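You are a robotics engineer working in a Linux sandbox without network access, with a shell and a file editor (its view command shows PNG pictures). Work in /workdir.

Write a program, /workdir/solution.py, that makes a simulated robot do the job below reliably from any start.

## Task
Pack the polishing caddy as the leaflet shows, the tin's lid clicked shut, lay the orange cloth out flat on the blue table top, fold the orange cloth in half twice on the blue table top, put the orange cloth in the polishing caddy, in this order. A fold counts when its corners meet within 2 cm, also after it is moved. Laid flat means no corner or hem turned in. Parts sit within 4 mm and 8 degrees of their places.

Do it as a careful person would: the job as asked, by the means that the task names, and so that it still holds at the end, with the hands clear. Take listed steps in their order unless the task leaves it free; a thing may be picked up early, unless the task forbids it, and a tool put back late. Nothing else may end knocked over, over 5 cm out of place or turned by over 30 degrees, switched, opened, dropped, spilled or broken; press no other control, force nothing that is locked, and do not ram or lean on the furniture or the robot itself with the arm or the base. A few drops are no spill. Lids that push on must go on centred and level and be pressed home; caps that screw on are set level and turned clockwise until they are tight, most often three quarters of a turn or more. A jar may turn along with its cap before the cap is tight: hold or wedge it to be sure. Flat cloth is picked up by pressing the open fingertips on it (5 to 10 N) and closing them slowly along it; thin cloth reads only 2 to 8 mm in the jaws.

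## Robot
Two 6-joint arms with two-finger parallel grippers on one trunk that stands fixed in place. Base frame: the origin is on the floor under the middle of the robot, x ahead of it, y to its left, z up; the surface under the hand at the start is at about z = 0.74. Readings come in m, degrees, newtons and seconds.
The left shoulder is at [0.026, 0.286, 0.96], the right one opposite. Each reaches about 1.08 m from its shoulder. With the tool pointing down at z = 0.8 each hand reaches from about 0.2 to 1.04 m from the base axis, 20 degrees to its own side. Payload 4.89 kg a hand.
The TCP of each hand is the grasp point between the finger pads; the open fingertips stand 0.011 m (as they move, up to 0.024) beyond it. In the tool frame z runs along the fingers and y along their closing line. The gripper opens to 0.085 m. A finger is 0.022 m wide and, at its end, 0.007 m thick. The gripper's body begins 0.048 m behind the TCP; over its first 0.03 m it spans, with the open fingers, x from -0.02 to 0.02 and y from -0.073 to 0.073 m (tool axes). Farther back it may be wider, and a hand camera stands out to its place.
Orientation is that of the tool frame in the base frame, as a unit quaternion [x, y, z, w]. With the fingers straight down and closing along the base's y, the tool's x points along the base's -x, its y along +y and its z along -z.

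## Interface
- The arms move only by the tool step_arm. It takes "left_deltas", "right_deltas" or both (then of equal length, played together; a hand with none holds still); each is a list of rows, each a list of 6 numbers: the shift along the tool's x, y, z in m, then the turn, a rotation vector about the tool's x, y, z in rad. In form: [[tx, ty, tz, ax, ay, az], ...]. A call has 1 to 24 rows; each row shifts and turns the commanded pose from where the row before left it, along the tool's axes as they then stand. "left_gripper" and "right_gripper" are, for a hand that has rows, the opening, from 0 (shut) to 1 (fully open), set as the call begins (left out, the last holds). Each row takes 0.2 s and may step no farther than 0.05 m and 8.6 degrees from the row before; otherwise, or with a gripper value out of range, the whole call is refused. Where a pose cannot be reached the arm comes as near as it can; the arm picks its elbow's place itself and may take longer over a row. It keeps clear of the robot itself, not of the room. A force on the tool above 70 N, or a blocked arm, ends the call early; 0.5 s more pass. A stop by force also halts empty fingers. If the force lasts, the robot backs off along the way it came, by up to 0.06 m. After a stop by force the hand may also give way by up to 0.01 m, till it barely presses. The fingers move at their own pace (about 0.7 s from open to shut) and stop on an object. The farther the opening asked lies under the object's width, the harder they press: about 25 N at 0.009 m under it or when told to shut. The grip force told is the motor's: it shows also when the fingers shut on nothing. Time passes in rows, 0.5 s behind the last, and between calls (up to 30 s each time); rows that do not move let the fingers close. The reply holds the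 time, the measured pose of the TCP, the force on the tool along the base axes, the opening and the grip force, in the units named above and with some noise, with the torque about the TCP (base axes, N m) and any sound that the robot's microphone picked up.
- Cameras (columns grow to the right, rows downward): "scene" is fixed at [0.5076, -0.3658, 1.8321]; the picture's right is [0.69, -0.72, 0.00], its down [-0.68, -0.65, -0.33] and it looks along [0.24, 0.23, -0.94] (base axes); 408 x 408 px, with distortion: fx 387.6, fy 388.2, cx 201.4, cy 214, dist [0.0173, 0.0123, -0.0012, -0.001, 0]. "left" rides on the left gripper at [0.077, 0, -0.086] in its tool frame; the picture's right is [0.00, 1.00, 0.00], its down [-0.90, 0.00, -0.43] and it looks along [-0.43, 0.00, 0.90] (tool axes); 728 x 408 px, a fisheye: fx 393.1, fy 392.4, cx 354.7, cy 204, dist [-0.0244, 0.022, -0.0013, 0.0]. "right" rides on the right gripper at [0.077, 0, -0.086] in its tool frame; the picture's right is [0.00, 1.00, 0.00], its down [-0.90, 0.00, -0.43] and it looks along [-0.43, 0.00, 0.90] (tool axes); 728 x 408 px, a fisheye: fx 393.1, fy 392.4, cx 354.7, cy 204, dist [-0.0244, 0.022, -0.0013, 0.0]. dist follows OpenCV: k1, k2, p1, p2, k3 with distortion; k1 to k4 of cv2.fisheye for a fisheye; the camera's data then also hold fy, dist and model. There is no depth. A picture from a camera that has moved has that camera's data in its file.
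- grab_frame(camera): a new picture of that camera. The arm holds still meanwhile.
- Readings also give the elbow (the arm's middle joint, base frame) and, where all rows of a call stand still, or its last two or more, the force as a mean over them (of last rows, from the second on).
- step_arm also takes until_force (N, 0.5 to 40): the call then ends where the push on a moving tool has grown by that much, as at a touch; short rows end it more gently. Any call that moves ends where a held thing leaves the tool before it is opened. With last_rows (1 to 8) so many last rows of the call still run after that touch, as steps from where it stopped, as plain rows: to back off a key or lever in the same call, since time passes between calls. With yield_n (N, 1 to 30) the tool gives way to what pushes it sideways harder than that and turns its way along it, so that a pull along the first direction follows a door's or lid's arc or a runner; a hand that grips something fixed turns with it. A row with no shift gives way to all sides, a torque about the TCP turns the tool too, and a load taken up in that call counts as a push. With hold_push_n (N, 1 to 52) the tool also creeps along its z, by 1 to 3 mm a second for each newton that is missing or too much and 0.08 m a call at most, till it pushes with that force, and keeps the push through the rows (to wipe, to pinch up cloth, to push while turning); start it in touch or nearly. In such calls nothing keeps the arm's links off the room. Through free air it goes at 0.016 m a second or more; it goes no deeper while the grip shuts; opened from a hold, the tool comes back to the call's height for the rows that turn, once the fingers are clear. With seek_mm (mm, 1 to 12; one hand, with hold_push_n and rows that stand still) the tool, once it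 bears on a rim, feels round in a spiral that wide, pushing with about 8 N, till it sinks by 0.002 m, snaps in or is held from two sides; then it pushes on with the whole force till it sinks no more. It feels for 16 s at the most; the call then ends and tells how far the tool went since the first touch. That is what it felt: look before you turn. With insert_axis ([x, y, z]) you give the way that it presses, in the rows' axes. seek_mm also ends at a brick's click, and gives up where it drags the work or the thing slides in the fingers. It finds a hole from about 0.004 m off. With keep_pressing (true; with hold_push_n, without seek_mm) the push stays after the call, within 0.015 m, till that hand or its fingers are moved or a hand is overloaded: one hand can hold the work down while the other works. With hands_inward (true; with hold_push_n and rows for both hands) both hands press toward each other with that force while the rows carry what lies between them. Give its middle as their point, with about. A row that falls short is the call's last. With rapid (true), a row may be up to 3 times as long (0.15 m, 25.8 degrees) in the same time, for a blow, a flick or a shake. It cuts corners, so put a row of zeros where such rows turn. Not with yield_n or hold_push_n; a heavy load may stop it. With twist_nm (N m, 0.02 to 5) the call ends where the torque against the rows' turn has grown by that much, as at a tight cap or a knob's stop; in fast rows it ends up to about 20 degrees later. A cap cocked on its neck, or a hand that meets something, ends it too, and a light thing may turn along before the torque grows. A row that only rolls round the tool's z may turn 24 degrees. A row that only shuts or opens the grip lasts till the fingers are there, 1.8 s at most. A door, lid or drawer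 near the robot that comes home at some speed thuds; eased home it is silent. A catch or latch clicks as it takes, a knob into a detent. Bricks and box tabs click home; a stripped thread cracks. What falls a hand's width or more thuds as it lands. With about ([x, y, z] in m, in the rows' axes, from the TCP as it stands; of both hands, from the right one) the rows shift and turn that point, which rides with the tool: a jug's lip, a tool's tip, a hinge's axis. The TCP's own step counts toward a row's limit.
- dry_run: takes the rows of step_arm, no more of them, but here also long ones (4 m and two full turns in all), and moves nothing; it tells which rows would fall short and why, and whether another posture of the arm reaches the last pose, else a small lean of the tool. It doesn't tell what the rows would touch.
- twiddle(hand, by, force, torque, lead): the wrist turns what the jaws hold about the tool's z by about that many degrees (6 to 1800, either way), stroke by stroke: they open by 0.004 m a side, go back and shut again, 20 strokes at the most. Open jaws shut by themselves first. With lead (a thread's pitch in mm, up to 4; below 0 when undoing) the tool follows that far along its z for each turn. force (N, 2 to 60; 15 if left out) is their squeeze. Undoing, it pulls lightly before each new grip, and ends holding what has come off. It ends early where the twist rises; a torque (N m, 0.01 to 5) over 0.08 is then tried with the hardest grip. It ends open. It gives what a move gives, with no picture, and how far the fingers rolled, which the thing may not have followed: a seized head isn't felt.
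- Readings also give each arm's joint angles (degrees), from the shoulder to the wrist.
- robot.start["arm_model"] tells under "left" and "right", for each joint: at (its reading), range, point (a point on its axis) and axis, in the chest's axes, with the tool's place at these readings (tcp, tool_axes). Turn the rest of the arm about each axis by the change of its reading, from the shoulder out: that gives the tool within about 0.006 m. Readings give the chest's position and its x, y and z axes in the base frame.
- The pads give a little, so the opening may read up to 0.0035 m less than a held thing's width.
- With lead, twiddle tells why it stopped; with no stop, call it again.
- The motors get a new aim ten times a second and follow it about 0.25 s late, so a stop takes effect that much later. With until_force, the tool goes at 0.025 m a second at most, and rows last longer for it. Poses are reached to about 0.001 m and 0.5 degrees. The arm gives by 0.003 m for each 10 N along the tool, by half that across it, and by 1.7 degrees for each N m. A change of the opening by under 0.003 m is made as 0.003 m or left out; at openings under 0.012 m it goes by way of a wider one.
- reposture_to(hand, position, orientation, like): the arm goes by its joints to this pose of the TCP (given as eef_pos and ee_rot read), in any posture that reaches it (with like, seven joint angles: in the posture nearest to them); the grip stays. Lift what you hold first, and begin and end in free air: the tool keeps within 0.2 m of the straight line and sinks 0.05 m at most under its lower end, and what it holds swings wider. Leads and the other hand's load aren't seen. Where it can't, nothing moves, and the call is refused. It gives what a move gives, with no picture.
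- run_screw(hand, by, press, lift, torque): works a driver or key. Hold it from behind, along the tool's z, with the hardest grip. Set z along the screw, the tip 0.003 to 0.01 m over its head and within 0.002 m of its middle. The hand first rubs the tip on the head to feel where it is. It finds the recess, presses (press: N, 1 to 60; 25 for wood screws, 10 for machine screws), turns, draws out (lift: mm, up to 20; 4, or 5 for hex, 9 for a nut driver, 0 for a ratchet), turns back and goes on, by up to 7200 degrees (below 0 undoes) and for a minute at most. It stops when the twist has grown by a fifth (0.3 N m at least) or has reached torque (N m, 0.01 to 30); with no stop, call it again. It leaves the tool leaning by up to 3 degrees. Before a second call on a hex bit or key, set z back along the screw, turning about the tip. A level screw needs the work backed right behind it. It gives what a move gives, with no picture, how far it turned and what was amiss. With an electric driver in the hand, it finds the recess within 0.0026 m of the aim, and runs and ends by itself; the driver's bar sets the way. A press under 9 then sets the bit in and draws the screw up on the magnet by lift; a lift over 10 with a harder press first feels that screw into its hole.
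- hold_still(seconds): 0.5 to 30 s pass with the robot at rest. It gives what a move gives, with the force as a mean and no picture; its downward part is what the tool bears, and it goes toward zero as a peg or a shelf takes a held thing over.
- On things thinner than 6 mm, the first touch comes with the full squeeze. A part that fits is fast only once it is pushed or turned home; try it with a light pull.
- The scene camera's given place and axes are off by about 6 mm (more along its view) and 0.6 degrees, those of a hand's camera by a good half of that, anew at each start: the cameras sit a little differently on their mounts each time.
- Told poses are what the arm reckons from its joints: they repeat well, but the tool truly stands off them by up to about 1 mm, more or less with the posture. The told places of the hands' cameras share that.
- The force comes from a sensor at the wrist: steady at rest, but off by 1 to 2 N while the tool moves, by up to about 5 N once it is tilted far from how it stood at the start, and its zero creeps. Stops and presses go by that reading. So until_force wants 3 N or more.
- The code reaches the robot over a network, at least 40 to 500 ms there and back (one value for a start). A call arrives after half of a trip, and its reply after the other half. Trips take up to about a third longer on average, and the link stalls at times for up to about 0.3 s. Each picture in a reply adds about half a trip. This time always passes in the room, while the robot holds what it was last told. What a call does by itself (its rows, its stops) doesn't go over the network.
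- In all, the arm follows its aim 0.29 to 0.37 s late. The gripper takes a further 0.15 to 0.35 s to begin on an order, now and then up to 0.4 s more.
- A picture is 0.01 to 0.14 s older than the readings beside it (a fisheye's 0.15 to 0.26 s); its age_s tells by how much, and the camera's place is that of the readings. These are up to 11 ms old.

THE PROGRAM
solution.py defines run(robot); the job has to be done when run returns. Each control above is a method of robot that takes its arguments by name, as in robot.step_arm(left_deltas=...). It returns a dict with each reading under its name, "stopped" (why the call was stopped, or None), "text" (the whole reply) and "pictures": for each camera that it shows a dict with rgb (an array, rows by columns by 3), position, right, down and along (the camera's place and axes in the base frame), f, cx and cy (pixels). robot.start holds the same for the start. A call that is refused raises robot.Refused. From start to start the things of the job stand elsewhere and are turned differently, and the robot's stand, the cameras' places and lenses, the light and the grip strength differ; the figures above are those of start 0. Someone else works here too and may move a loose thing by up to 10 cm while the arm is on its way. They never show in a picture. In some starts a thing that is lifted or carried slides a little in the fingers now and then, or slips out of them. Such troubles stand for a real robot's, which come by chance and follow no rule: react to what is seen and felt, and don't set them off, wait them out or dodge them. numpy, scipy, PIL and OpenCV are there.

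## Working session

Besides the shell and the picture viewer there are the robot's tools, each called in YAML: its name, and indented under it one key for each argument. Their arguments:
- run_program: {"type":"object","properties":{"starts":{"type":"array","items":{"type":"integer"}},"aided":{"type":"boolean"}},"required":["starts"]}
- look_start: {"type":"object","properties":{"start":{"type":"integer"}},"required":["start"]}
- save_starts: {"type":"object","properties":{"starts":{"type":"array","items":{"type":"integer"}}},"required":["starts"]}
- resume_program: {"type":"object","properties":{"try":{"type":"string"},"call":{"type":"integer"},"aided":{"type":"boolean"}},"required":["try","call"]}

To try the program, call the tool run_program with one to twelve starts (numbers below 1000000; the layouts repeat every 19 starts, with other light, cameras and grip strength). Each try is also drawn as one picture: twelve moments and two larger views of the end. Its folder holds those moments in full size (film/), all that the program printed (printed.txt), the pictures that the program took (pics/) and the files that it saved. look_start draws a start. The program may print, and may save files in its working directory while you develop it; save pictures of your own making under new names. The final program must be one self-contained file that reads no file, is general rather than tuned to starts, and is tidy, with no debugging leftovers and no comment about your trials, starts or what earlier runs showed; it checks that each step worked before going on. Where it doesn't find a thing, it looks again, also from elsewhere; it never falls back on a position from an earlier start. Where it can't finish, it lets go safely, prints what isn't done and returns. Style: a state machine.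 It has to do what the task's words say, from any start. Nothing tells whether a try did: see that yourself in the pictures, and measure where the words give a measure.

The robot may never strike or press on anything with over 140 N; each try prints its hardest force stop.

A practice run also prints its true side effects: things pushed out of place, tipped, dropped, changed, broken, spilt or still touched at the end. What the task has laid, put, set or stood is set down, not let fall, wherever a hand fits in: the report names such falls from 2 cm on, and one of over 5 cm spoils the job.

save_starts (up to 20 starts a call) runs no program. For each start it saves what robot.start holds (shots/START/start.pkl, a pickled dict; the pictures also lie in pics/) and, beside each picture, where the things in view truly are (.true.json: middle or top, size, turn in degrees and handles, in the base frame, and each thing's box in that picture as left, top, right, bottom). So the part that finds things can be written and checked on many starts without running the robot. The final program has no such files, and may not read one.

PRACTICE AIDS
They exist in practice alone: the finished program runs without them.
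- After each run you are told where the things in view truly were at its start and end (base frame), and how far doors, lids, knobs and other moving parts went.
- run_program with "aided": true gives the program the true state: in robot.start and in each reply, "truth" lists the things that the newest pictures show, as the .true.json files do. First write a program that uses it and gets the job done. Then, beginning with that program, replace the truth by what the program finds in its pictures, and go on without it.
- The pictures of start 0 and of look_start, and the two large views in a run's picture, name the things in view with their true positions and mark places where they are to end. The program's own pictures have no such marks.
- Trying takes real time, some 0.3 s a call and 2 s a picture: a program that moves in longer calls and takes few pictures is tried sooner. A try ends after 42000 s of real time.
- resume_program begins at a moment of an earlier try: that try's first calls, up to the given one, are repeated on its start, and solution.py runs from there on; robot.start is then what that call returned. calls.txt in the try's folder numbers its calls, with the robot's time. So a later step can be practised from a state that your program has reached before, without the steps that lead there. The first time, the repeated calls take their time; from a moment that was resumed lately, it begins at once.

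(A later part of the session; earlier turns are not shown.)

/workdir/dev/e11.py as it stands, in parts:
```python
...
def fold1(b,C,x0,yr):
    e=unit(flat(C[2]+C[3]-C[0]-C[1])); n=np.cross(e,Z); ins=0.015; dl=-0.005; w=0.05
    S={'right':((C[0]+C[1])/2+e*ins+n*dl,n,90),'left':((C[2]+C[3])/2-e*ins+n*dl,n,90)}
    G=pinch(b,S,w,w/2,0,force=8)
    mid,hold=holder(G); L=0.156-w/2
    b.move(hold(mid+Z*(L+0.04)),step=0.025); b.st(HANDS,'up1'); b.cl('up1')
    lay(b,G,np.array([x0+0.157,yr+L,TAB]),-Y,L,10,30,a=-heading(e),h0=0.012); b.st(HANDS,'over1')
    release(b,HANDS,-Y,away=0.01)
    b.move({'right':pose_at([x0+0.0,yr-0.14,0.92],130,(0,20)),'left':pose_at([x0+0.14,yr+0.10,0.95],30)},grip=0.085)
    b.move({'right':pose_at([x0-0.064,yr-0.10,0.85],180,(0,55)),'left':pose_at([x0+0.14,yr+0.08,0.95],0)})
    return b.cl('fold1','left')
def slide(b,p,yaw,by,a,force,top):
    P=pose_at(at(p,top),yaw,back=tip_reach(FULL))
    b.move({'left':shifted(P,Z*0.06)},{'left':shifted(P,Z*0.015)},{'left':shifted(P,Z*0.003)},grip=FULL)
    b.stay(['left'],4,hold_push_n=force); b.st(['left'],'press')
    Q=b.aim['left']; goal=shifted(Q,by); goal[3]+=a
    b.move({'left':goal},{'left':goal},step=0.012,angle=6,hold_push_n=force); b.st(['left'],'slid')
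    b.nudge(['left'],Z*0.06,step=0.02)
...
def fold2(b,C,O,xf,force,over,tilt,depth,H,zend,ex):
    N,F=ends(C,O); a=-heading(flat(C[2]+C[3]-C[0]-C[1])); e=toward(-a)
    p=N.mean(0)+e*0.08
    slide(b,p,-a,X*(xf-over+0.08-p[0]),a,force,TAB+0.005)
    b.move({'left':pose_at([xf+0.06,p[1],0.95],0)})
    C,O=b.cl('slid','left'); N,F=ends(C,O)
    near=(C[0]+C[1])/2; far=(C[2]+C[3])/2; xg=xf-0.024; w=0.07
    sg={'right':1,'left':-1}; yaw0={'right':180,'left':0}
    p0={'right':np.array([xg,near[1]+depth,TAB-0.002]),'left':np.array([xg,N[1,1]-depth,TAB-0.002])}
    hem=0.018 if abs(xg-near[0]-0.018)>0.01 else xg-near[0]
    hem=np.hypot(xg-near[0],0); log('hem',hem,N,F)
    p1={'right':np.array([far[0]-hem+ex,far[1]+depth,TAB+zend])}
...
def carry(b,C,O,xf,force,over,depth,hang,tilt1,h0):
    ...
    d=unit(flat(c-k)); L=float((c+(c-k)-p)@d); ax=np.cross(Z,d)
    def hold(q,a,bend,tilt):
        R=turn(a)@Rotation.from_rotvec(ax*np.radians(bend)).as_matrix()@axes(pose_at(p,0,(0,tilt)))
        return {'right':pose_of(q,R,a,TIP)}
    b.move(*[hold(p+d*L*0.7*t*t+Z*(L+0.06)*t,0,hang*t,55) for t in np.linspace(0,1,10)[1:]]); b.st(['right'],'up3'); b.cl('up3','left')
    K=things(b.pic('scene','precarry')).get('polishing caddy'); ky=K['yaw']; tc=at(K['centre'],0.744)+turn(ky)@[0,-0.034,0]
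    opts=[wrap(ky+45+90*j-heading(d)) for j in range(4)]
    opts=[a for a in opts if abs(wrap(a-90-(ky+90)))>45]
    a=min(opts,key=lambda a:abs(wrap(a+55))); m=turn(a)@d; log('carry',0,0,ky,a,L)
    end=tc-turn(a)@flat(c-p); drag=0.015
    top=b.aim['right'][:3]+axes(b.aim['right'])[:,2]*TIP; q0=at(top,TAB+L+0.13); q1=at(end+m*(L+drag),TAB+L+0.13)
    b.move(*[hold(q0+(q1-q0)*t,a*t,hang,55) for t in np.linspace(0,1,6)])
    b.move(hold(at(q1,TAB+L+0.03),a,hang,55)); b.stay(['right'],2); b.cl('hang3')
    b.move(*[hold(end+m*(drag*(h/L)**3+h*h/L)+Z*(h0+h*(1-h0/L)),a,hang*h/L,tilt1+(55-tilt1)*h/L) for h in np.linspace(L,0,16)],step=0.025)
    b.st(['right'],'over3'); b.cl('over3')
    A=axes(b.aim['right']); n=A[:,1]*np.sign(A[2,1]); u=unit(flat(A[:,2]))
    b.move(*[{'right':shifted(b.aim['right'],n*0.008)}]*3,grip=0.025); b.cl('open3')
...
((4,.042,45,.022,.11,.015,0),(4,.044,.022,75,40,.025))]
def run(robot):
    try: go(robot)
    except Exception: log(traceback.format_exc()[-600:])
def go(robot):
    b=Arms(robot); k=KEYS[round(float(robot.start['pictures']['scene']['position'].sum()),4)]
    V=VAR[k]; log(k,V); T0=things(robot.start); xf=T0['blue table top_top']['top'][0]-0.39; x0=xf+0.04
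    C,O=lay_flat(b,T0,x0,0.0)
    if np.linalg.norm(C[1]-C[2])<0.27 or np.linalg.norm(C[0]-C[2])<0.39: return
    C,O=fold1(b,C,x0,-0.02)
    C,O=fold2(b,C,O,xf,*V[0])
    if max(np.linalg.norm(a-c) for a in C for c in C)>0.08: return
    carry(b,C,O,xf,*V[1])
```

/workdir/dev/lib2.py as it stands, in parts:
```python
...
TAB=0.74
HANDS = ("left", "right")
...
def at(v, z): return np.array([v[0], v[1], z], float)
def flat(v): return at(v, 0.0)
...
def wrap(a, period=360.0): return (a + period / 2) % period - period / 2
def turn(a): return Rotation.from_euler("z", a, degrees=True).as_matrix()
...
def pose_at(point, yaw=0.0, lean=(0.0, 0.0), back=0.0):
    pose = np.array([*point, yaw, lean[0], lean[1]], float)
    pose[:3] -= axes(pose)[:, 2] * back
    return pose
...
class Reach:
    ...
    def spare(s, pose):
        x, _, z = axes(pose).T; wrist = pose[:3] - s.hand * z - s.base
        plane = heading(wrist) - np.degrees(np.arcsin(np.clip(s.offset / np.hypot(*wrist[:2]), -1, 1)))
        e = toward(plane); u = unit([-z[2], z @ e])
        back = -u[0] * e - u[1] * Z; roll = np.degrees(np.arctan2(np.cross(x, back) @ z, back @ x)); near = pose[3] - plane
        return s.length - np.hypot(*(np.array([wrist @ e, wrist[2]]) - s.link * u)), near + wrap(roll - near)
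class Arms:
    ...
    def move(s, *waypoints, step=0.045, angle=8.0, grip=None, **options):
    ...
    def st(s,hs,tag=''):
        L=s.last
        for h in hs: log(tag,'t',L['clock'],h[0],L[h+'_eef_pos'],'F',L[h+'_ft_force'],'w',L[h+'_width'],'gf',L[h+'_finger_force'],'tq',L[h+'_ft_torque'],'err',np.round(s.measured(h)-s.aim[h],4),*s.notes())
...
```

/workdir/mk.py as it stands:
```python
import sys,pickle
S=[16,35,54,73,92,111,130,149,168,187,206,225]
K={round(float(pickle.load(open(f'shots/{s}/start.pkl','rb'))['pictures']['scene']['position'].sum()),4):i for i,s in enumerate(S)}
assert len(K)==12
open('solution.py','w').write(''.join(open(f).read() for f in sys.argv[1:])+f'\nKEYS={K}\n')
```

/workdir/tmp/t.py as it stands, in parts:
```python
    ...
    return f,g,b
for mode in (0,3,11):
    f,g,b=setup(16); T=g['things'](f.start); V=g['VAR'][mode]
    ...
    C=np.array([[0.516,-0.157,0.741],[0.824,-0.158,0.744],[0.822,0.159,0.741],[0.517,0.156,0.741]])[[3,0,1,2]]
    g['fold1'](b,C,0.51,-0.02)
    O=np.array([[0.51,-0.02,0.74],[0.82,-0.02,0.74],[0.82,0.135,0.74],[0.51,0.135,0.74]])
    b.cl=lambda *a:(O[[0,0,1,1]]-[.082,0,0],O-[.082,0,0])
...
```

```bash
cd /workdir; cat > tmp/k2.py <<'EOF'
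import sys,pickle,numpy as np,os
os.chdir('/workdir'); st=pickle.load(open('shots/16/start.pkl','rb'))
os.chdir('tmp'); exec(open('../dev/lib2.py').read())
RR={h:Reach(st,h) for h in HANDS}
print(st['arm_model']['right']['range'], RR['right'].hand,RR['right'].link,RR['right'].offset)
for xf in (.32,.42,.47,.52):
  for yr in (-.1,-.05,0,.05,.1,.15):
    r=lambda h,x,y,yaw,ly:'%4d'%RR[h].spare(pose_at([x,y,.745],yaw,(0,ly),.0245))[1]
    print(xf,'%5.2f'%yr,'R start(app,in) end',r('right',xf-.024,yr-.04,180,55),r('right',xf-.024,yr+.022,180,55),r('right',xf+.257,yr+.022,0,55),' L start,end,out',r('left',xf-.024,yr+.135,0,-55),r('left',xf+.257,yr+.135,180,-55),r('left',xf+.257,yr+.18,180,-55))
EOF
python3 tmp/k2.py
```

```text
[[-170.0, 170.0], [-95.0, 112.0], [0.0, 0.0], [2.0, 164.0], [-66.0, 273.0], [-170.0, 170.0], [-175.0, 175.0]] 0.2419 0.10000844912996193 0.1340534
0.32 -0.10 R start(app,in) end  210  184    2  L start,end,out   13  186  177
0.32 -0.05 R start(app,in) end  189  164   -7  L start,end,out   -7  176  167
0.32  0.00 R start(app,in) end  168  148  -16  L start,end,out  -28  167  158
0.32  0.05 R start(app,in) end  152  137  -24  L start,end,out  -45  157  150
0.32  0.10 R start(app,in) end  140  130  -31  L start,end,out  -57  149  142
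0.32  0.15 R start(app,in) end  131  124  -37  L start,end,out  -65  142  136
0.42 -0.10 R start(app,in) end  201  183    1  L start,end,out    9  185  178
0.42 -0.05 R start(app,in) end  186  168   -6  L start,end,out   -5  177  169
0.42  0.00 R start(app,in) end  171  156  -13  L start,end,out  -19  169  162
0.42  0.05 R start(app,in) end  158  146  -21  L start,end,out  -33  161  154
0.42  0.10 R start(app,in) end  148  138  -27  L start,end,out  -44  154  148
0.42  0.15 R start(app,in) end  139  131  -33  L start,end,out  -52  147  142
0.47 -0.10 R start(app,in) end  198  182    1  L start,end,out    8  184  178
0.47 -0.05 R start(app,in) end  185  170   -5  L start,end,out   -4  177  170
0.47  0.00 R start(app,in) end  172  158  -13  L start,end,out  -17  169  163
0.47  0.05 R start(app,in) end  161  149  -19  L start,end,out  -29  162  156
0.47  0.10 R start(app,in) end  151  141  -25  L start,end,out  -39  155  150
0.47  0.15 R start(app,in) end  143  135  -31  L start,end,out  -47  149  144
0.52 -0.10 R start(app,in) end  196  182    1  L start,end,out    7  184  178
0.52 -0.05 R start(app,in) end  185  171   -5  L start,end,out   -3  177  171
0.52  0.00 R start(app,in) end  173  160  -12  L start,end,out  -15  170  164
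0.52  0.05 R start(app,in) end  163  151  -18  L start,end,out  -26  163  158
0.52  0.10 R start(app,in) end  153  144  -24  L start,end,out  -35  157  152
0.52  0.15 R start(app,in) end  146  138  -29  L start,end,out  -43  151  146
```

```bash
cd /workdir; python3 - <<'EOF'
s=open('dev/e11.py').read()
s=s.replace("""    b.move({'right':pose_at([x0+0.0,yr-0.14,0.92],130,(0,20)),'left':pose_at([x0+0.14,yr+0.10,0.95],30)},grip=0.085)
    b.move({'right':pose_at([x0-0.064,yr-0.10,0.85],180,(0,55)),'left':pose_at([x0+0.14,yr+0.08,0.95],0)})
""","""    b.move({'right':pose_at([x0-0.02,yr-0.14,0.90],100,(0,20)),'left':pose_at([x0+0.14,yr+0.10,0.95],30)},grip=0.085)
    b.move({'right':pose_at([x0-0.064,yr-0.12,0.85],130,(0,55)),'left':pose_at([x0+0.14,yr+0.08,0.95],0)})
""")
s=s.replace("slide(b,p,-a,X*(xf-over+0.08-p[0]),a,force,TAB+0.005)","slide(b,p,-a,X*(xf-over+0.08-p[0])+Y*(0.16-p[1]),a,force,TAB+0.005)")
s=s.replace("C,O=fold1(b,C,x0,-0.02)","C,O=fold1(b,C,x0,0.02)")
s=s.replace("""    a=min(opts,key=lambda a:abs(wrap(a+55))); m""","""    RR=Reach(b.robot.start,'right')
    spare=lambda a:RR.spare(hold(at(tc-turn(a)@flat(c-p)+turn(a)@d*(L+0.015),TAB+L+0.13),a,hang,55)['right'])[0]
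    a=min(opts,key=lambda a:abs(wrap(a+45))+1000*(spare(a)<0.015)); m""")
open('dev/e11.py','w').write(s)
s=open('tmp/t.py').read()
s=s.replace("0.51,-0.02)","0.51,0.02)").replace("-0.02,0.74","0.08,0.74").replace("0.135,0.74","0.235,0.74").replace("(0,3,11)","(0,3,4,11)")
open('tmp/t.py','w').write(s)
EOF
python3 mk.py dev/lib2.py dev/cl5.py dev/e11.py; python3 tmp/t.py; grep carry tmp/log.txt
```

```text
  tight right carry 258 [  0.59   0.06   1.08   7.87 -37.4   -1.55] -0.013 77.0
  tight right carry 260 [  0.89  -0.41   0.79 111.   -37.34 -14.33] -0.073 110.0
  tight right carry 263 [  0.88  -0.41   0.79 111.   -37.34 -14.33] -0.067 110.0
  tight right carry 264 [  0.91  -0.4    0.8  111.   -37.34 -14.33] -0.097 110.0
  tight right nudge 101 [  0.92  -0.4    0.88 111.   -37.34 -14.33] -0.118 109.0
  tight right carry 266 [  0.9   -0.4    0.9  111.   -31.12 -11.95] -0.076 120.0
124.60000000000001
124.60000000000001
124.60000000000001
  tight left fold2 225 [  0.72   0.23   0.77 180.     0.   -45.  ] 0.269 166.0
  tight left fold2 227 [  0.72   0.23   0.78 180.     0.   -45.  ] 0.269 166.0
  tight left fold2 228 [  0.72   0.27   0.78 180.     0.   -45.  ] 0.268 165.0
  tight right carry 249 [  0.56   0.19   1.01 -24.84 -44.24   7.88] -0.024 48.0
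  tight right carry 258 [  0.59   0.09   1.08  -2.64 -43.93  -9.42] -0.061 73.0
  tight right carry 260 [  0.89  -0.41   0.79 111.   -37.34 -14.33] -0.073 110.0
  tight right carry 263 [  0.88  -0.41   0.79 111.   -37.34 -14.33] -0.067 110.0
  tight right carry 264 [  0.91  -0.4    0.8  111.   -37.34 -14.33] -0.097 110.0
  tight right nudge 101 [  0.92  -0.4    0.88 111.   -37.34 -14.33] -0.118 109.0
  tight right carry 266 [  0.9   -0.4    0.9  111.   -31.12 -11.95] -0.076 120.0
126.00000000000001
{'name': 'polishing caddy', 'centre': [0.789, -0.351, 0.755], 'size': [0.22, 0.281, 0.03], 'yaw': 21.0, 'tilt': 0, 'foot_top_z': [0.74, 0.77], 'box': [151, 94, 443, 338]} {'name': 'orange cloth', 'centre': [0.658, 0.021, 0.743], 'corners': [[0.52, 0.133, 0.741], [0.546, -0.173, 0.747], [0.823, 0.049, 0.757], [0.827, 0.153, 0.741]], 'top_z': 0.763, 'own_corners': [[0.52, 0.133, 0.741], [0.546, -0.173, 0.747], [0.639, 0.113, 0.742], [0.827, 0.153, 0.741]], 'lies_open': 0.64, 'box': [471, -14, 707, 259]}
carry 0 0 21.0 111.0 0.1895
```

```bash
cd /workdir; python3 - <<'EOF'
s=open('dev/e11.py').read()
s=s.replace("1000*(spare(a)<0.015))","1000*(spare(a)<0.015)+2000*(abs(a+25)>70))")
i=s.index('VAR=['); j=s.index('def run(')
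s=s[:i]+'''VAR=[((4,.042,55,.022,.11,.019,0),(4,.044,.022,30,40,.025)),
((7,.042,55,.022,.09,.019,0),(7,.044,.022,0,40,.025)),
((4,.042,55,.016,.11,.019,0),(4,.044,.028,30,40,.025)),
((7,.042,60,.022,.13,.022,0),(7,.044,.028,15,40,.025)),
((2.5,.042,55,.028,.11,.019,0),(2.5,.044,.022,0,40,.025)),
((4,.046,55,.022,.07,.019,0),(4,.048,.022,40,45,.025)),
((4,.038,55,.022,.11,.016,0),(10,.040,.022,15,45,.025)),
((10,.042,50,.022,.11,.016,0),(4,.044,.028,30,35,.02)),
((4,.042,55,.022,.09,.019,.005),(7,.044,.018,40,40,.02)),
((4,.042,60,.016,.09,.022,0),(4,.044,.022,15,30,.02)),
((7,.046,55,.028,.11,.019,.005),(7,.048,.028,0,40,.025)),
((4,.042,45,.022,.11,.015,0),(4,.044,.022,40,40,.025))]
'''+s[j:]
open('dev/e11.py','w').write(s)
s=open('tmp/t.py').read()
s=s.replace("(0,3,4,11)","(0,1,5)")
open('tmp/t.py','w').write(s)
EOF
python3 mk.py dev/lib2.py dev/cl5.py dev/e11.py; python3 tmp/t.py; grep carry tmp/log.txt
```

```text
124.60000000000001
124.60000000000001
124.80000000000001
{'name': 'polishing caddy', 'centre': [0.789, -0.351, 0.755], 'size': [0.22, 0.281, 0.03], 'yaw': 21.0, 'tilt': 0, 'foot_top_z': [0.74, 0.77], 'box': [151, 94, 443, 338]} {'name': 'orange cloth', 'centre': [0.658, 0.021, 0.743], 'corners': [[0.52, 0.133, 0.741], [0.546, -0.173, 0.747], [0.823, 0.049, 0.757], [0.827, 0.153, 0.741]], 'top_z': 0.763, 'own_corners': [[0.52, 0.133, 0.741], [0.546, -0.173, 0.747], [0.639, 0.113, 0.742], [0.827, 0.153, 0.741]], 'lies_open': 0.64, 'box': [471, -14, 707, 259]}
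carry 0 0 21.0 -69.0 0.1895
```

run_program:
  starts: [16,35,54,73,92,111,130,149,168,187,206,225]
  aided: true

```text
start 16: the program ran to its end; ended at 149 s after 67 calls; force stops 1, the hardest at 70 N; side effects: none; picture: runs/015_start16/film.png
truly, at the start (base frame, m): polishing caddy middle [0.789, -0.351, 0.755], turned 21.0 degrees; wax tin middle [0.74, 0.288, 0.757], turned -71.0 degrees; polish bottle middle [0.84, 0.263, 0.788], turned -67.0 degrees; tire shine bottle middle [0.956, 0.225, 0.783], turned 150.0 degrees; glass cleaner bottle middle [0.62, 0.373, 0.778], turned 99.0 degrees; wax tin lid middle [0.595, 0.231, 0.746], turned -145.0 degrees; orange cloth middle [0.658, 0.021, 0.743], its own corners [[0.52, 0.133, 0.741], [0.546, -0.173, 0.747], [0.639, 0.113, 0.742], [0.827, 0.153, 0.741]], 64% lying open; blue table top top [0.86, -0.02, 0.74], turned -90.0 degrees; polishing caddy top [0.801, -0.383, 0.744], turned 21.0 degrees
truly, at the end (base frame, m): polishing caddy middle [0.717, -0.349, 0.755], turned 22.0 degrees; wax tin middle [0.742, 0.308, 0.757], turned -73.0 degrees; polish bottle middle [0.84, 0.263, 0.788], turned -67.0 degrees; tire shine bottle middle [0.956, 0.225, 0.783], turned 150.0 degrees; glass cleaner bottle middle [0.62, 0.373, 0.778], turned 99.0 degrees; wax tin lid middle [0.582, 0.265, 0.746], turned -172.0 degrees; orange cloth middle [0.745, -0.373, 0.759], its own corners [[0.904, -0.37, 0.748], [0.644, -0.32, 0.767], [0.632, -0.331, 0.75], [0.636, -0.33, 0.747]], 30% lying open; blue table top top [0.86, -0.02, 0.74], turned -90.0 degrees; polishing caddy top [0.73, -0.381, 0.744], turned 22.0 degrees; caddy leaflet middle [1.102, -0.24, 0.873], turned -102.0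 degrees

start 35: the program ran to its end; ended at 151 s after 67 calls; force stops 1, the hardest at 70 N; side effects: none; picture: runs/015_start35/film.png
truly, at the start (base frame, m): polishing caddy middle [0.789, -0.351, 0.755], turned 21.0 degrees; wax tin middle [0.74, 0.288, 0.757], turned -71.0 degrees; polish bottle middle [0.84, 0.263, 0.788], turned -67.0 degrees; tire shine bottle middle [0.956, 0.225, 0.783], turned 150.0 degrees; glass cleaner bottle middle [0.62, 0.373, 0.778], turned 99.0 degrees; wax tin lid middle [0.595, 0.231, 0.746], turned -145.0 degrees; orange cloth middle [0.658, 0.021, 0.743], its own corners [[0.52, 0.133, 0.741], [0.546, -0.173, 0.747], [0.639, 0.113, 0.742], [0.827, 0.153, 0.741]], 64% lying open; blue table top top [0.86, -0.02, 0.74], turned -90.0 degrees; polishing caddy top [0.801, -0.383, 0.744], turned 21.0 degrees
truly, at the end (base frame, m): polishing caddy middle [0.789, -0.351, 0.755], turned 21.0 degrees; wax tin middle [0.741, 0.34, 0.757], turned -67.0 degrees; polish bottle middle [0.84, 0.263, 0.788], turned -67.0 degrees; tire shine bottle middle [0.956, 0.225, 0.783], turned 150.0 degrees; glass cleaner bottle middle [0.62, 0.373, 0.778], turned 99.0 degrees; wax tin lid middle [0.579, 0.255, 0.746], turned -167.0 degrees; orange cloth middle [0.791, -0.385, 0.75], its own corners [[0.723, -0.305, 0.754], [0.712, -0.332, 0.747], [0.726, -0.311, 0.745], [0.726, -0.323, 0.745]], 26% lying open; blue table top top [0.86, -0.02, 0.74], turned -90.0 degrees; polishing caddy top [0.801, -0.383, 0.744], turned 21.0 degrees; caddy leaflet middle [1.102, -0.24, 0.873], turned -102.0 degrees

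start 54: the program ran to its end; ended at 142 s after 67 calls; force stops 2, the hardest at 70 N; side effects: none; picture: runs/015_start54/film.png
truly, at the start (base frame, m): polishing caddy middle [0.788, -0.352, 0.755], turned 21.0 degrees; wax tin middle [0.74, 0.288, 0.757], turned -71.0 degrees; polish bottle middle [0.84, 0.262, 0.788], turned -67.0 degrees; tire shine bottle middle [0.957, 0.225, 0.783], turned 150.0 degrees; glass cleaner bottle middle [0.621, 0.373, 0.778], turned 99.0 degrees; wax tin lid middle [0.595, 0.231, 0.746], turned -145.0 degrees; orange cloth middle [0.658, 0.02, 0.743], its own corners [[0.52, 0.133, 0.741], [0.546, -0.174, 0.747], [0.639, 0.113, 0.742], [0.828, 0.153, 0.741]], 64% lying open; blue table top top [0.86, -0.02, 0.74], turned -90.0 degrees; polishing caddy top [0.801, -0.383, 0.744], turned 21.0 degrees
truly, at the end (base frame, m): polishing caddy middle [0.788, -0.352, 0.755], turned 21.0 degrees; wax tin middle [0.742, 0.311, 0.757], turned -72.0 degrees; polish bottle middle [0.84, 0.262, 0.788], turned -67.0 degrees; tire shine bottle middle [0.957, 0.225, 0.783], turned 150.0 degrees; glass cleaner bottle middle [0.621, 0.373, 0.778], turned 99.0 degrees; wax tin lid middle [0.581, 0.254, 0.746], turned -173.0 degrees; orange cloth middle [0.788, -0.389, 0.749], its own corners [[0.704, -0.339, 0.753], [0.7, -0.358, 0.757], [0.686, -0.349, 0.746], [0.686, -0.354, 0.746]], 28% lying open; blue table top top [0.86, -0.02, 0.74], turned -90.0 degrees; polishing caddy top [0.801, -0.383, 0.744], turned 21.0 degrees; caddy leaflet middle [1.102, -0.241, 0.873], turned -102.0 degrees

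start 73: the program ran to its end; ended at 87 s after 44 calls; force stops 0; side effects: none; picture: runs/015_start73/film.png
truly, at the start (base frame, m): polishing caddy middle [0.788, -0.352, 0.755], turned 21.0 degrees; wax tin middle [0.74, 0.288, 0.757], turned -71.0 degrees; polish bottle middle [0.84, 0.262, 0.788], turned -67.0 degrees; tire shine bottle middle [0.957, 0.225, 0.783], turned 150.0 degrees; glass cleaner bottle middle [0.621, 0.373, 0.778], turned 99.0 degrees; wax tin lid middle [0.595, 0.231, 0.746], turned -145.0 degrees; orange cloth middle [0.658, 0.02, 0.743], its own corners [[0.52, 0.133, 0.741], [0.546, -0.174, 0.747], [0.639, 0.113, 0.742], [0.828, 0.153, 0.741]], 64% lying open; blue table top top [0.86, -0.02, 0.74], turned -90.0 degrees; polishing caddy top [0.801, -0.383, 0.744], turned 21.0 degrees
truly, at the end (base frame, m): polishing caddy middle [0.788, -0.352, 0.755], turned 21.0 degrees; wax tin middle [0.741, 0.337, 0.757], turned -67.0 degrees; polish bottle middle [0.84, 0.262, 0.788], turned -67.0 degrees; tire shine bottle middle [0.957, 0.225, 0.783], turned 150.0 degrees; glass cleaner bottle middle [0.621, 0.373, 0.778], turned 99.0 degrees; wax tin lid middle [0.585, 0.248, 0.746], turned -170.0 degrees; orange cloth middle [0.674, 0.166, 0.747], its own corners [[0.781, 0.125, 0.747], [0.784, 0.136, 0.752], [0.715, 0.075, 0.744], [0.718, 0.083, 0.743]], 31% lying open; blue table top top [0.86, -0.02, 0.74], turned -90.0 degrees

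start 92: the program ran to its end; ended at 96 s after 44 calls; force stops 0; side effects: none; picture: runs/015_start92/film.png
truly, at the start (base frame, m): polishing caddy middle [0.789, -0.351, 0.755], turned 21.0 degrees; wax tin middle [0.74, 0.288, 0.757], turned -71.0 degrees; polish bottle middle [0.84, 0.263, 0.788], turned -67.0 degrees; tire shine bottle middle [0.956, 0.225, 0.783], turned 150.0 degrees; glass cleaner bottle middle [0.62, 0.373, 0.778], turned 99.0 degrees; wax tin lid middle [0.595, 0.231, 0.746], turned -145.0 degrees; orange cloth middle [0.658, 0.021, 0.743], its own corners [[0.52, 0.133, 0.741], [0.546, -0.173, 0.747], [0.639, 0.113, 0.742], [0.827, 0.153, 0.741]], 64% lying open; blue table top top [0.86, -0.02, 0.74], turned -90.0 degrees; polishing caddy top [0.801, -0.383, 0.744], turned 21.0 degrees
truly, at the end (base frame, m): polishing caddy middle [0.789, -0.351, 0.755], turned 21.0 degrees; wax tin middle [0.728, 0.308, 0.757], turned -61.0 degrees; polish bottle middle [0.82, 0.321, 0.759], turned 19.0 degrees; tire shine bottle middle [0.956, 0.225, 0.783], turned 150.0 degrees; glass cleaner bottle middle [0.62, 0.373, 0.778], turned 99.0 degrees; wax tin lid middle [0.595, 0.231, 0.746], turned -145.0 degrees; orange cloth middle [0.656, 0.096, 0.742], its own corners [[0.489, 0.027, 0.744], [0.489, 0.029, 0.745], [0.809, 0.013, 0.746], [0.807, 0.017, 0.744]], 52% lying open; blue table top top [0.86, -0.02, 0.74], turned -90.0 degrees; polishing caddy top [0.801, -0.383, 0.744], turned 21.0 degrees

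start 111: the program ran to its end; ended at 134 s after 67 calls; force stops 0; side effects: none; picture: runs/015_start111/film.png
truly, at the start (base frame, m): polishing caddy middle [0.789, -0.351, 0.755], turned 21.0 degrees; wax tin middle [0.74, 0.288, 0.757], turned -71.0 degrees; polish bottle middle [0.84, 0.263, 0.788], turned -67.0 degrees; tire shine bottle middle [0.956, 0.225, 0.783], turned 150.0 degrees; glass cleaner bottle middle [0.62, 0.373, 0.778], turned 99.0 degrees; wax tin lid middle [0.595, 0.231, 0.746], turned -145.0 degrees; orange cloth middle [0.658, 0.021, 0.743], its own corners [[0.52, 0.133, 0.741], [0.546, -0.173, 0.747], [0.639, 0.113, 0.742], [0.827, 0.153, 0.741]], 64% lying open; blue table top top [0.86, -0.02, 0.74], turned -90.0 degrees; polishing caddy top [0.801, -0.383, 0.744], turned 21.0 degrees
truly, at the end (base frame, m): polishing caddy middle [0.789, -0.351, 0.755], turned 21.0 degrees; wax tin middle [0.74, 0.335, 0.757], turned -68.0 degrees; polish bottle middle [0.84, 0.263, 0.788], turned -67.0 degrees; tire shine bottle middle [0.956, 0.225, 0.783], turned 150.0 degrees; glass cleaner bottle middle [0.62, 0.373, 0.778], turned 99.0 degrees; wax tin lid middle [0.583, 0.25, 0.746], turned -173.0 degrees; orange cloth middle [0.814, -0.379, 0.756], its own corners [[0.983, -0.328, 0.745], [0.726, -0.348, 0.76], [0.685, -0.343, 0.747], [0.688, -0.35, 0.745]], 35% lying open; blue table top top [0.86, -0.02, 0.74], turned -90.0 degrees; polishing caddy top [0.801, -0.383, 0.744], turned 21.0 degrees; caddy leaflet middle [1.102, -0.24, 0.873], turned -102.0 degrees

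start 130: the program ran to its end; ended at 154 s after 67 calls; force stops 1, the hardest at 70 N; side effects: none; picture: runs/015_start130/film.png
truly, at the start (base frame, m): polishing caddy middle [0.788, -0.352, 0.755], turned 21.0 degrees; wax tin middle [0.74, 0.288, 0.757], turned -71.0 degrees; polish bottle middle [0.84, 0.262, 0.788], turned -67.0 degrees; tire shine bottle middle [0.957, 0.225, 0.783], turned 150.0 degrees; glass cleaner bottle middle [0.621, 0.373, 0.778], turned 99.0 degrees; wax tin lid middle [0.595, 0.231, 0.746], turned -145.0 degrees; orange cloth middle [0.658, 0.02, 0.743], its own corners [[0.52, 0.133, 0.741], [0.546, -0.174, 0.747], [0.639, 0.113, 0.742], [0.828, 0.153, 0.741]], 64% lying open; blue table top top [0.86, -0.02, 0.74], turned -90.0 degrees; polishing caddy top [0.801, -0.383, 0.744], turned 21.0 degrees
truly, at the end (base frame, m): polishing caddy middle [0.788, -0.352, 0.755], turned 21.0 degrees; wax tin middle [0.74, 0.337, 0.757], turned -66.0 degrees; polish bottle middle [0.84, 0.262, 0.788], turned -67.0 degrees; tire shine bottle middle [0.957, 0.225, 0.783], turned 150.0 degrees; glass cleaner bottle middle [0.621, 0.373, 0.778], turned 99.0 degrees; wax tin lid middle [0.582, 0.25, 0.746], turned -169.0 degrees; orange cloth middle [0.789, -0.391, 0.753], its own corners [[0.694, -0.344, 0.746], [0.689, -0.348, 0.745], [0.711, -0.33, 0.746], [0.719, -0.333, 0.745]], 25% lying open; blue table top top [0.86, -0.02, 0.74], turned -90.0 degrees; polishing caddy top [0.801, -0.383, 0.744], turned 21.0 degrees; caddy leaflet middle [1.102, -0.241, 0.873], turned -102.0 degrees

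start 149: the program ran to its end; ended at 126 s after 67 calls; force stops 2, the hardest at 70 N; side effects: none; picture: runs/015_start149/film.png
truly, at the start (base frame, m): polishing caddy middle [0.788, -0.352, 0.755], turned 21.0 degrees; wax tin middle [0.74, 0.288, 0.757], turned -71.0 degrees; polish bottle middle [0.84, 0.262, 0.788], turned -67.0 degrees; tire shine bottle middle [0.957, 0.225, 0.783], turned 150.0 degrees; glass cleaner bottle middle [0.621, 0.373, 0.778], turned 99.0 degrees; wax tin lid middle [0.595, 0.231, 0.746], turned -145.0 degrees; orange cloth middle [0.658, 0.02, 0.743], its own corners [[0.52, 0.133, 0.741], [0.546, -0.174, 0.747], [0.639, 0.113, 0.742], [0.828, 0.153, 0.741]], 64% lying open; blue table top top [0.86, -0.02, 0.74], turned -90.0 degrees; polishing caddy top [0.801, -0.383, 0.744], turned 21.0 degrees
truly, at the end (base frame, m): polishing caddy middle [0.788, -0.352, 0.755], turned 21.0 degrees; wax tin middle [0.74, 0.33, 0.757], turned -71.0 degrees; polish bottle middle [0.84, 0.262, 0.788], turned -67.0 degrees; tire shine bottle middle [0.957, 0.225, 0.783], turned 150.0 degrees; glass cleaner bottle middle [0.621, 0.373, 0.778], turned 99.0 degrees; wax tin lid middle [0.578, 0.259, 0.746], turned -175.0 degrees; orange cloth middle [0.792, -0.376, 0.749], its own corners [[0.695, -0.339, 0.752], [0.683, -0.358, 0.76], [0.706, -0.331, 0.746], [0.707, -0.339, 0.745]], 29% lying open; blue table top top [0.86, -0.02, 0.74], turned -90.0 degrees; polishing caddy top [0.801, -0.383, 0.744], turned 21.0 degrees; caddy leaflet middle [1.102, -0.241, 0.873], turned -102.0 degrees

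start 168: the program ran to its end; ended at 152 s after 67 calls; force stops 0; side effects: none; picture: runs/015_start168/film.png
truly, at the start (base frame, m): polishing caddy middle [0.788, -0.352, 0.755], turned 21.0 degrees; wax tin middle [0.74, 0.288, 0.757], turned -71.0 degrees; polish bottle middle [0.84, 0.262, 0.788], turned -67.0 degrees; tire shine bottle middle [0.957, 0.225, 0.783], turned 150.0 degrees; glass cleaner bottle middle [0.621, 0.373, 0.778], turned 99.0 degrees; wax tin lid middle [0.595, 0.231, 0.746], turned -145.0 degrees; orange cloth middle [0.658, 0.02, 0.743], its own corners [[0.52, 0.133, 0.741], [0.546, -0.174, 0.747], [0.639, 0.113, 0.742], [0.828, 0.153, 0.741]], 64% lying open; blue table top top [0.86, -0.02, 0.74], turned -90.0 degrees; polishing caddy top [0.801, -0.383, 0.744], turned 21.0 degrees
truly, at the end (base frame, m): polishing caddy middle [0.788, -0.352, 0.755], turned 21.0 degrees; wax tin middle [0.741, 0.335, 0.757], turned -67.0 degrees; polish bottle middle [0.84, 0.262, 0.788], turned -67.0 degrees; tire shine bottle middle [0.957, 0.225, 0.783], turned 150.0 degrees; glass cleaner bottle middle [0.621, 0.373, 0.778], turned 99.0 degrees; wax tin lid middle [0.571, 0.261, 0.746], turned -178.0 degrees; orange cloth middle [0.836, -0.396, 0.756], its own corners [[0.706, -0.329, 0.747], [0.711, -0.33, 0.746], [0.822, -0.476, 0.746], [0.822, -0.44, 0.745]], 28% lying open; blue table top top [0.86, -0.02, 0.74], turned -90.0 degrees; polishing caddy top [0.801, -0.383, 0.744], turned 21.0 degrees; caddy leaflet middle [1.102, -0.241, 0.873], turned -102.0 degrees

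start 187: the program ran to its end; ended at 140 s after 67 calls; force stops 0; side effects: none; picture: runs/015_start187/film.png
truly, at the start (base frame, m): polishing caddy middle [0.788, -0.352, 0.755], turned 21.0 degrees; wax tin middle [0.74, 0.288, 0.757], turned -71.0 degrees; polish bottle middle [0.84, 0.262, 0.788], turned -67.0 degrees; tire shine bottle middle [0.957, 0.225, 0.783], turned 150.0 degrees; glass cleaner bottle middle [0.621, 0.373, 0.778], turned 99.0 degrees; wax tin lid middle [0.595, 0.231, 0.746], turned -145.0 degrees; orange cloth middle [0.658, 0.02, 0.743], its own corners [[0.52, 0.133, 0.741], [0.546, -0.174, 0.747], [0.639, 0.113, 0.742], [0.828, 0.153, 0.741]], 64% lying open; blue table top top [0.86, -0.02, 0.74], turned -90.0 degrees; polishing caddy top [0.801, -0.383, 0.744], turned 21.0 degrees
truly, at the end (base frame, m): polishing caddy middle [0.788, -0.352, 0.755], turned 21.0 degrees; wax tin middle [0.74, 0.332, 0.757], turned -67.0 degrees; polish bottle middle [0.84, 0.262, 0.788], turned -67.0 degrees; tire shine bottle middle [0.957, 0.225, 0.783], turned 150.0 degrees; glass cleaner bottle middle [0.621, 0.373, 0.778], turned 99.0 degrees; wax tin lid middle [0.582, 0.261, 0.746], turned -168.0 degrees; orange cloth middle [0.788, -0.386, 0.749], its own corners [[0.704, -0.332, 0.749], [0.696, -0.34, 0.755], [0.702, -0.324, 0.747], [0.709, -0.331, 0.745]], 28% lying open; blue table top top [0.86, -0.02, 0.74], turned -90.0 degrees; polishing caddy top [0.801, -0.383, 0.744], turned 21.0 degrees; caddy leaflet middle [1.102, -0.241, 0.873], turned -102.0 degrees

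start 206: the program ran to its end; ended at 157 s after 67 calls; force stops 1, the hardest at 70 N; side effects: none; picture: runs/015_start206/film.png
truly, at the start (base frame, m): polishing caddy middle [0.789, -0.351, 0.755], turned 21.0 degrees; wax tin middle [0.74, 0.288, 0.757], turned -71.0 degrees; polish bottle middle [0.84, 0.263, 0.788], turned -67.0 degrees; tire shine bottle middle [0.956, 0.225, 0.783], turned 150.0 degrees; glass cleaner bottle middle [0.62, 0.373, 0.778], turned 99.0 degrees; wax tin lid middle [0.595, 0.231, 0.746], turned -145.0 degrees; orange cloth middle [0.658, 0.021, 0.743], its own corners [[0.52, 0.133, 0.741], [0.546, -0.173, 0.747], [0.639, 0.113, 0.742], [0.827, 0.153, 0.741]], 64% lying open; blue table top top [0.86, -0.02, 0.74], turned -90.0 degrees; polishing caddy top [0.801, -0.383, 0.744], turned 21.0 degrees
truly, at the end (base frame, m): polishing caddy middle [0.789, -0.351, 0.755], turned 21.0 degrees; wax tin middle [0.74, 0.342, 0.757], turned -67.0 degrees; polish bottle middle [0.84, 0.263, 0.788], turned -67.0 degrees; tire shine bottle middle [0.956, 0.225, 0.783], turned 150.0 degrees; glass cleaner bottle middle [0.62, 0.373, 0.778], turned 99.0 degrees; wax tin lid middle [0.572, 0.265, 0.746], turned -176.0 degrees; orange cloth middle [0.846, -0.39, 0.758], its own corners [[0.744, -0.321, 0.745], [0.746, -0.322, 0.745], [0.851, -0.332, 0.745], [0.876, -0.335, 0.753]], 34% lying open; blue table top top [0.86, -0.02, 0.74], turned -90.0 degrees; polishing caddy top [0.801, -0.383, 0.744], turned 21.0 degrees; caddy leaflet middle [1.102, -0.24, 0.873], turned -102.0 degrees

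start 225: the program ran to its end; ended at 125 s after 67 calls; force stops 0; side effects: none; picture: runs/015_start225/film.png
truly, at the start (base frame, m): polishing caddy middle [0.788, -0.352, 0.755], turned 21.0 degrees; wax tin middle [0.74, 0.288, 0.757], turned -71.0 degrees; polish bottle middle [0.84, 0.262, 0.788], turned -67.0 degrees; tire shine bottle middle [0.957, 0.225, 0.783], turned 150.0 degrees; glass cleaner bottle middle [0.621, 0.373, 0.778], turned 99.0 degrees; wax tin lid middle [0.595, 0.231, 0.746], turned -145.0 degrees; orange cloth middle [0.658, 0.02, 0.743], its own corners [[0.52, 0.133, 0.741], [0.546, -0.174, 0.747], [0.639, 0.113, 0.742], [0.828, 0.153, 0.741]], 64% lying open; blue table top top [0.86, -0.02, 0.74], turned -90.0 degrees; polishing caddy top [0.801, -0.383, 0.744], turned 21.0 degrees
truly, at the end (base frame, m): polishing caddy middle [0.788, -0.352, 0.755], turned 21.0 degrees; wax tin middle [0.74, 0.334, 0.757], turned -70.0 degrees; polish bottle middle [0.84, 0.262, 0.788], turned -67.0 degrees; tire shine bottle middle [0.957, 0.225, 0.783], turned 150.0 degrees; glass cleaner bottle middle [0.621, 0.373, 0.778], turned 99.0 degrees; wax tin lid middle [0.581, 0.256, 0.746], turned -174.0 degrees; orange cloth middle [0.788, -0.382, 0.751], its own corners [[0.698, -0.329, 0.747], [0.684, -0.339, 0.745], [0.709, -0.322, 0.747], [0.715, -0.325, 0.745]], 27% lying open; blue table top top [0.86, -0.02, 0.74], turned -90.0 degrees; polishing caddy top [0.801, -0.383, 0.744], turned 21.0 degrees; caddy leaflet middle [1.102, -0.241, 0.873], turned -102.0 degrees
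```

```bash
cd /workdir; python3 an.py 015 over2 twisted up3 over3; grep -h -E '^(slid|shut2|in2|hem|STOP|shut t)' runs/015_start35/log.txt | cut -c1-330
```

```text
# 16 0((4,0.042,55,0.022,0.11,0.019,0),(4,0.044,0.022,30,40,0.025))
   up1 2,3,4 13,2,-6 | fold1 -1,-2,5 4,-10,1 | STOP stopped in row 12 (left hand): the force on the tool passed its limit at 70 N (the readings are from after the | over2[69 h56] -36,11 22,10 8,-16 6,-5 | fold2[60 h39] -28,7 32,7 -2,-12 -3,-1 | twisted[60 h37] -14,24 21,-25 -8,-2 2,3 | up3[287 h269] 13,69,-196 20,-35,72 -21,-18,66 -12,-17,59 | over3[269 h69] 172,-91 -68,15 -52,43 -52,34 | end[274 h57] 173,-105 -49,39 -64,33 -60,33  w l2.8 r2.8 l2.4 r8.4 r3.2
# 35 1((7,0.042,55,0.022,0.09,0.019,0),(7,0.044,0.022,0,40,0.025))
   up1 1,2,4 7,1,-6 | fold1 0,2,1 0,-12,0 | STOP stopped in row 11 (left hand): the force on the tool passed its limit at 70 N (the readings are from after the | over2[42 h44] 0,13 0,17 0,-21 0,-8 | fold2[26 h34] 2,1 8,8 -4,-11 -6,3 | twisted[29 h32] -8,0 4,-16 -1,8 6,8 | up3[29 h240] -14,-6,8 12,-6,4 -6,6,-5 8,6,-7 | over3[26 h53] -3,13 -5,-12 5,6 3,-7 | end[29 h35] 6,11 -14,-10 6,5 2,-6  w l2.9 r2.9 l2.3 r2.9 r3.6
# 54 2((4,0.042,55,0.016,0.11,0.019,0),(4,0.044,0.028,30,40,0.025))
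   up1 2,3,4 6,1,-6 | fold1 -3,1,3 -1,-11,1 | STOP stopped in row 11 (left hand): the force on the tool passed its limit at 70 N (the readings are from after the | STOP stopped in row 12 (left hand): the force on the tool passed its limit at 70 N (the readings are from after the | over2[43 h50] -4,11 -4,11 3,-16 5,-5 | fold2[22 h36] -2,-2 5,9 -2,-9 0,2 | twisted[24 h28] -8,8 8,-3 -6,-3 4,-3 | up3[22 h259] -10,4,-2 12,-2,0 -6,-2,4 4,-2,-2 | over3[23 h60] 5,8 -3,-13 -1,7 -1,-2 | end[24 h24] 13,7 3,-10 -7,4 -9,-1  w l2.8 r2.4 l2.4 r2.4 r4.0
# 73 3((7,0.042,60,0.022,0.13,0.022,0),(7,0.044,0.028,15,40,0.025))
   up1 3,1,4 10,0,-6 | fold1 -2,2,1 -1,-8,2 | over2[37 h46] 11,7 12,7 -13,-12 -10,-3 | fold2[92 h35] 32,20 34,31 -34,-30 -32,-22  w l2.4 r2.7 l3.1 r2.4
# 92 4((2.5,0.042,55,0.028,0.11,0.019,0),(2.5,0.044,0.022,0,40,0.025))
   up1 1,3,4 8,3,-6 | fold1 -1,1,1 1,-10,1 | over2[320 h17] -158,8 -160,9 160,-13 160,-3 | fold2[320 h17] -160,6 -160,8 160,-8 158,-4  w l2.8 r2.4 l0.0 r0.0
# 111 5((4,0.046,55,0.022,0.07,0.019,0),(4,0.048,0.022,40,45,0.025))
   up1 1,3,5 8,3,-5 | fold1 1,-3,6 5,-9,2 | over2[40 h46] 4,16 -7,12 3,-18 -1,-10 | fold2[20 h33] 7,5 -5,7 1,-11 -2,-2 | twisted[45 h34] -20,22 6,6 2,-17 10,-10 | up3[50 h267] -30,12,-16 8,0,2 8,-6,12 14,-6,3 | over3[277 h61] 193,-57 -61,19 -68,22 -64,16 | end[298 h60] 203,-63 -44,11 -80,30 -80,22  w l2.9 r2.3 l2.3 r2.3 r3.2
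# 130 6((4,0.038,55,0.022,0.11,0.016,0),(10,0.04,0.022,15,45,0.025))
   up1 0,5,4 20,3,-3 | fold1 -1,0,2 4,-9,2 | STOP stopped in row 11 (left hand): the force on the tool passed its limit at 70 N (the readings are from after the | over2[28 h43] 2,12 2,0 -2,-11 -4,-2 | fold2[10 h34] 3,2 3,-2 -2,-5 -4,4 | twisted[29 h36] 2,-7 4,-16 -6,11 2,13 | up3[27 h263] 1,-7,9 5,-10,9 -7,7,-7 2,9,-11 | over3[27 h51] -7,0 -10,-3 7,6 9,-3 | end[33 h31] -11,-2 -17,-4 10,5 17,0  w l2.4 r2.4 l2.4 r2.4 r4.0
# 149 7((10,0.042,50,0.022,0.11,0.016,0),(4,0.044,0.028,30,35,0.02))
   up1 1,3,4 6,3,-5 | fold1 0,-3,1 3,-9,1 | STOP stopped in row 3 (left hand): the held thing left the tool; the commanded pose is now the measured one | STOP stopped in row 10 (right hand): the force on the tool passed its limit at 70 N (the readings are from after th | STOP stopped in row 12 (left hand): the force on the tool passed its limit at 70 N (the readings are from after the | over2[44 h51] 4,15 2,13 -2,-20 -4,-8 | fold2[38 h28] 10,3 19,4 -14,-10 -15,2 | twisted[40 h22] 0,-6 15,-16 -13,8 -2,14 | up3[44 h276] 0,-2,6 16,-12,18 -14,7,-8 -4,8,-16 | over3[43 h67] -2,1 -19,-8 10,8 11,-2 | end[38 h35] -2,4 -20,-10 12,7 10,-1  w l2.3 r2.3 l2.3 r2.3 r3.5
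# 168 8((4,0.042,55,0.022,0.09,0.019,0.005),(7,0.044,0.018,40,40,0.02))
   up1 3,3,3 4,3,-4 | fold1 0,-1,5 2,-8,2 | over2[48 h46] 12,17 12,17 -12,-21 -12,-13 | fold2[51 h41] 22,14 19,9 -20,-15 -21,-7 | twisted[49 h42] 9,-19 -2,-20 -7,19 0,21 | up3[281 h243] 51,32,128 44,35,125 -51,-39,-125 -45,-28,-129 | over3[166 h58] -28,65 -22,72 18,-85 31,-52 | end[187 h57] -32,82 -28,79 24,-97 36,-64  w l2.9 r2.9 l2.5 r2.5 r2.9
# 187 9((4,0.042,60,0.016,0.09,0.022,0),(4,0.044,0.022,15,30,0.02))
   up1 2,3,5 6,2,-7 | fold1 1,-2,5 4,-12,1 | over2[35 h48] 0,12 -4,7 4,-16 0,-4 | fold2[24 h29] 6,4 6,7 -4,-12 -8,0 | twisted[27 h28] 2,0 8,-9 -10,2 0,7 | up3[24 h263] 1,-2,4 12,-4,3 -12,2,-1 -1,4,-7 | over3[24 h56] -2,0 -4,-11 3,11 3,1 | end[18 h30] 1,-1 -9,-5 2,8 6,-2  w l2.9 r2.9 l2.4 r2.4 r4.0
# 206 10((7,0.046,55,0.028,0.11,0.019,0.005),(7,0.048,0.028,0,40,0.025))
   up1 1,4,5 10,3,-7 | fold1 0,-1,5 2,-10,1 | STOP stopped in row 11 (right hand): the force on the tool passed its limit at 70 N (the readings are from after th | over2[47 h49] 10,19 4,15 -6,-22 -8,-12 | fold2[39 h30] 13,3 20,2 -15,-8 -18,2 | twisted[35 h28] 2,-12 -2,-18 -2,14 2,16 | up3[252 h234] 43,23,115 40,12,116 -45,-20,-118 -38,-14,-114 | over3[142 h57] -51,19 -64,20 46,-14 69,-26 | end[132 h57] -54,28 -52,26 42,-21 64,-33  w l2.8 r2.8 l2.8 r2.4 r11.9
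# 225 11((4,0.042,45,0.022,0.11,0.015,0),(4,0.044,0.022,40,40,0.025))
   up1 4,4,3 11,6,-7 | fold1 -2,2,1 1,-12,8 | over2[37 h34] 10,15 12,5 -10,-16 -12,-5 | fold2[34 h27] 9,8 18,4 -13,-10 -13,0 | twisted[33 h27] 1,-3 7,-18 -9,9 2,13 | up3[36 h278] 2,-2,7 14,-8,13 -12,4,-3 -4,5,-16 | over3[35 h58] -5,-2 -12,-5 7,10 10,-3 | end[34 h29] -3,1 -20,-3 9,4 14,-1  w l2.4 r2.4 l2.4 r2.4 r4.0
shut t 8.9 r [0.5362, 0.1217, 0.766] F [-0.3, -1.7, 8.5] w 0.0023 gf 35.3 tq [-0.12, 0.05, 0.02] err [0.0002, -0.0005, 0.0033, -0.1563, -0.0234, -0.0797]
shut t 8.9 l [0.813, 0.1391, 0.7648] F [-0.7, -2.0, 8.2] w 0.0023 gf 36.3 tq [-0.09, -0.11, 0.01] err [-0.0001, -0.0011, 0.0035, -0.0418, 0.0966, -0.1894]
shut t 35.4 r [0.6697, -0.14, 0.7661] F [0.6, -0.3, 10.5] w 0.0036 gf 6.4 tq [-0.06, 0.07, -0.02] err [0.0027, 0.001, 0.0036, -0.0201, 0.486, 0.1628]
shut t 35.4 l [0.6666, 0.1435, 0.7651] F [-0.7, 0.4, 10.8] w 0.0029 gf 6.5 tq [0.06, -0.05, -0.01] err [0.0006, 0.0, 0.0043, -0.0201, 0.486, 0.1628]
slid t 66.8 l [0.5096, 0.1588, 0.7519] F [1.4, -1.5, 7.7] w 0.0861 gf 2.4 tq [-0.15, -0.06, 0.02] err [0.0016, -0.0012, 0.0023, 0.0, 0.2292, -0.4584]
slid own [[0.438, 0.082, 0.713], [0.437, 0.083, 0.714], [0.74, 0.064, 0.741], [0.74, 0.076, 0.741]] open 0.51 top 0.758 out [[0.437, 0.083], [0.74, 0.064], [0.755, 0.221], [0.435, 0.236]] gap 304
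hem 0.0085 [[0.437, 0.083, 0.714], [0.435, 0.236, 0.748]] [[0.74, 0.064, 0.741], [0.755, 0.221, 0.756]]
STOP stopped in row 11 (left hand): the force on the tool passed its limit at 70 N (the readings are from after the
in2 t 77.3 l [0.4448, 0.2337, 0.7524] F [0.5, -0.2, -1.2] w 0.0699 gf 0.1 tq [-0.19, 0.11, -0.07] err [0.0, 0.0, 0.0, 0.0, 0.0, 0.0] stops so far: 1, the hardest at 70 N
in2 t 77.3 r [0.4463, 0.0852, 0.7512] F [-0.9, 0.9, -0.3] w 0.0705 gf 0.1 tq [-0.01, -0.13, -0.1] err [0.0, 0.0, 0.0, 0.0, 0.0, 0.0] stops so far: 1, the hardest at 70 N
shut t 79.9 l [0.4449, 0.2318, 0.7555] F [-1.6, -6.9, 10.7] w 0.0029 gf 35.6 tq [-0.55, -0.05, -0.2] err [0.0001, -0.0019, 0.0031, -0.1315, -0.1874, -0.8689] stops so far: 1, the hardest at 70 N
shut t 79.9 r [0.4455, 0.0863, 0.7519] F [-1.9, 4.7, 2.0] w 0.0031 gf 35.8 tq [0.06, -0.16, -0.04] err [-0.0008, 0.0011, 0.0007, 0.1295, -0.063, 0.3575] stops so far: 1, the hardest at 70 N
shut2 own [[0.438, 0.105, 0.737], [0.433, 0.11, 0.735], [0.735, 0.061, 0.741], [0.739, 0.074, 0.741]] open 0.51 top 0.758 out [[0.449, 0.087], [0.735, 0.061], [0.752, 0.216], [0.436, 0.231]] gap 308
slid t 109.1 l [0.4955, 0.1253, 0.7536] F [1.8, 0.6, 7.7] w 0.0861 gf 1.2 tq [0.08, -0.04, 0.03] err [0.0019, 0.0007, 0.0023, 0.1307, 0.0439, 0.1058] stops so far: 1, the hardest at 70 N
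shut t 123.8 r [0.4477, 0.0585, 0.7576] F [-1.3, 2.3, 5.1] w 0.0044 gf 36.0 tq [0.27, -0.21, -0.06] err [0.0017, 0.0006, 0.0025, 0.2593, 0.2318, 0.6936] stops so far: 1, the hardest at 70 N
```

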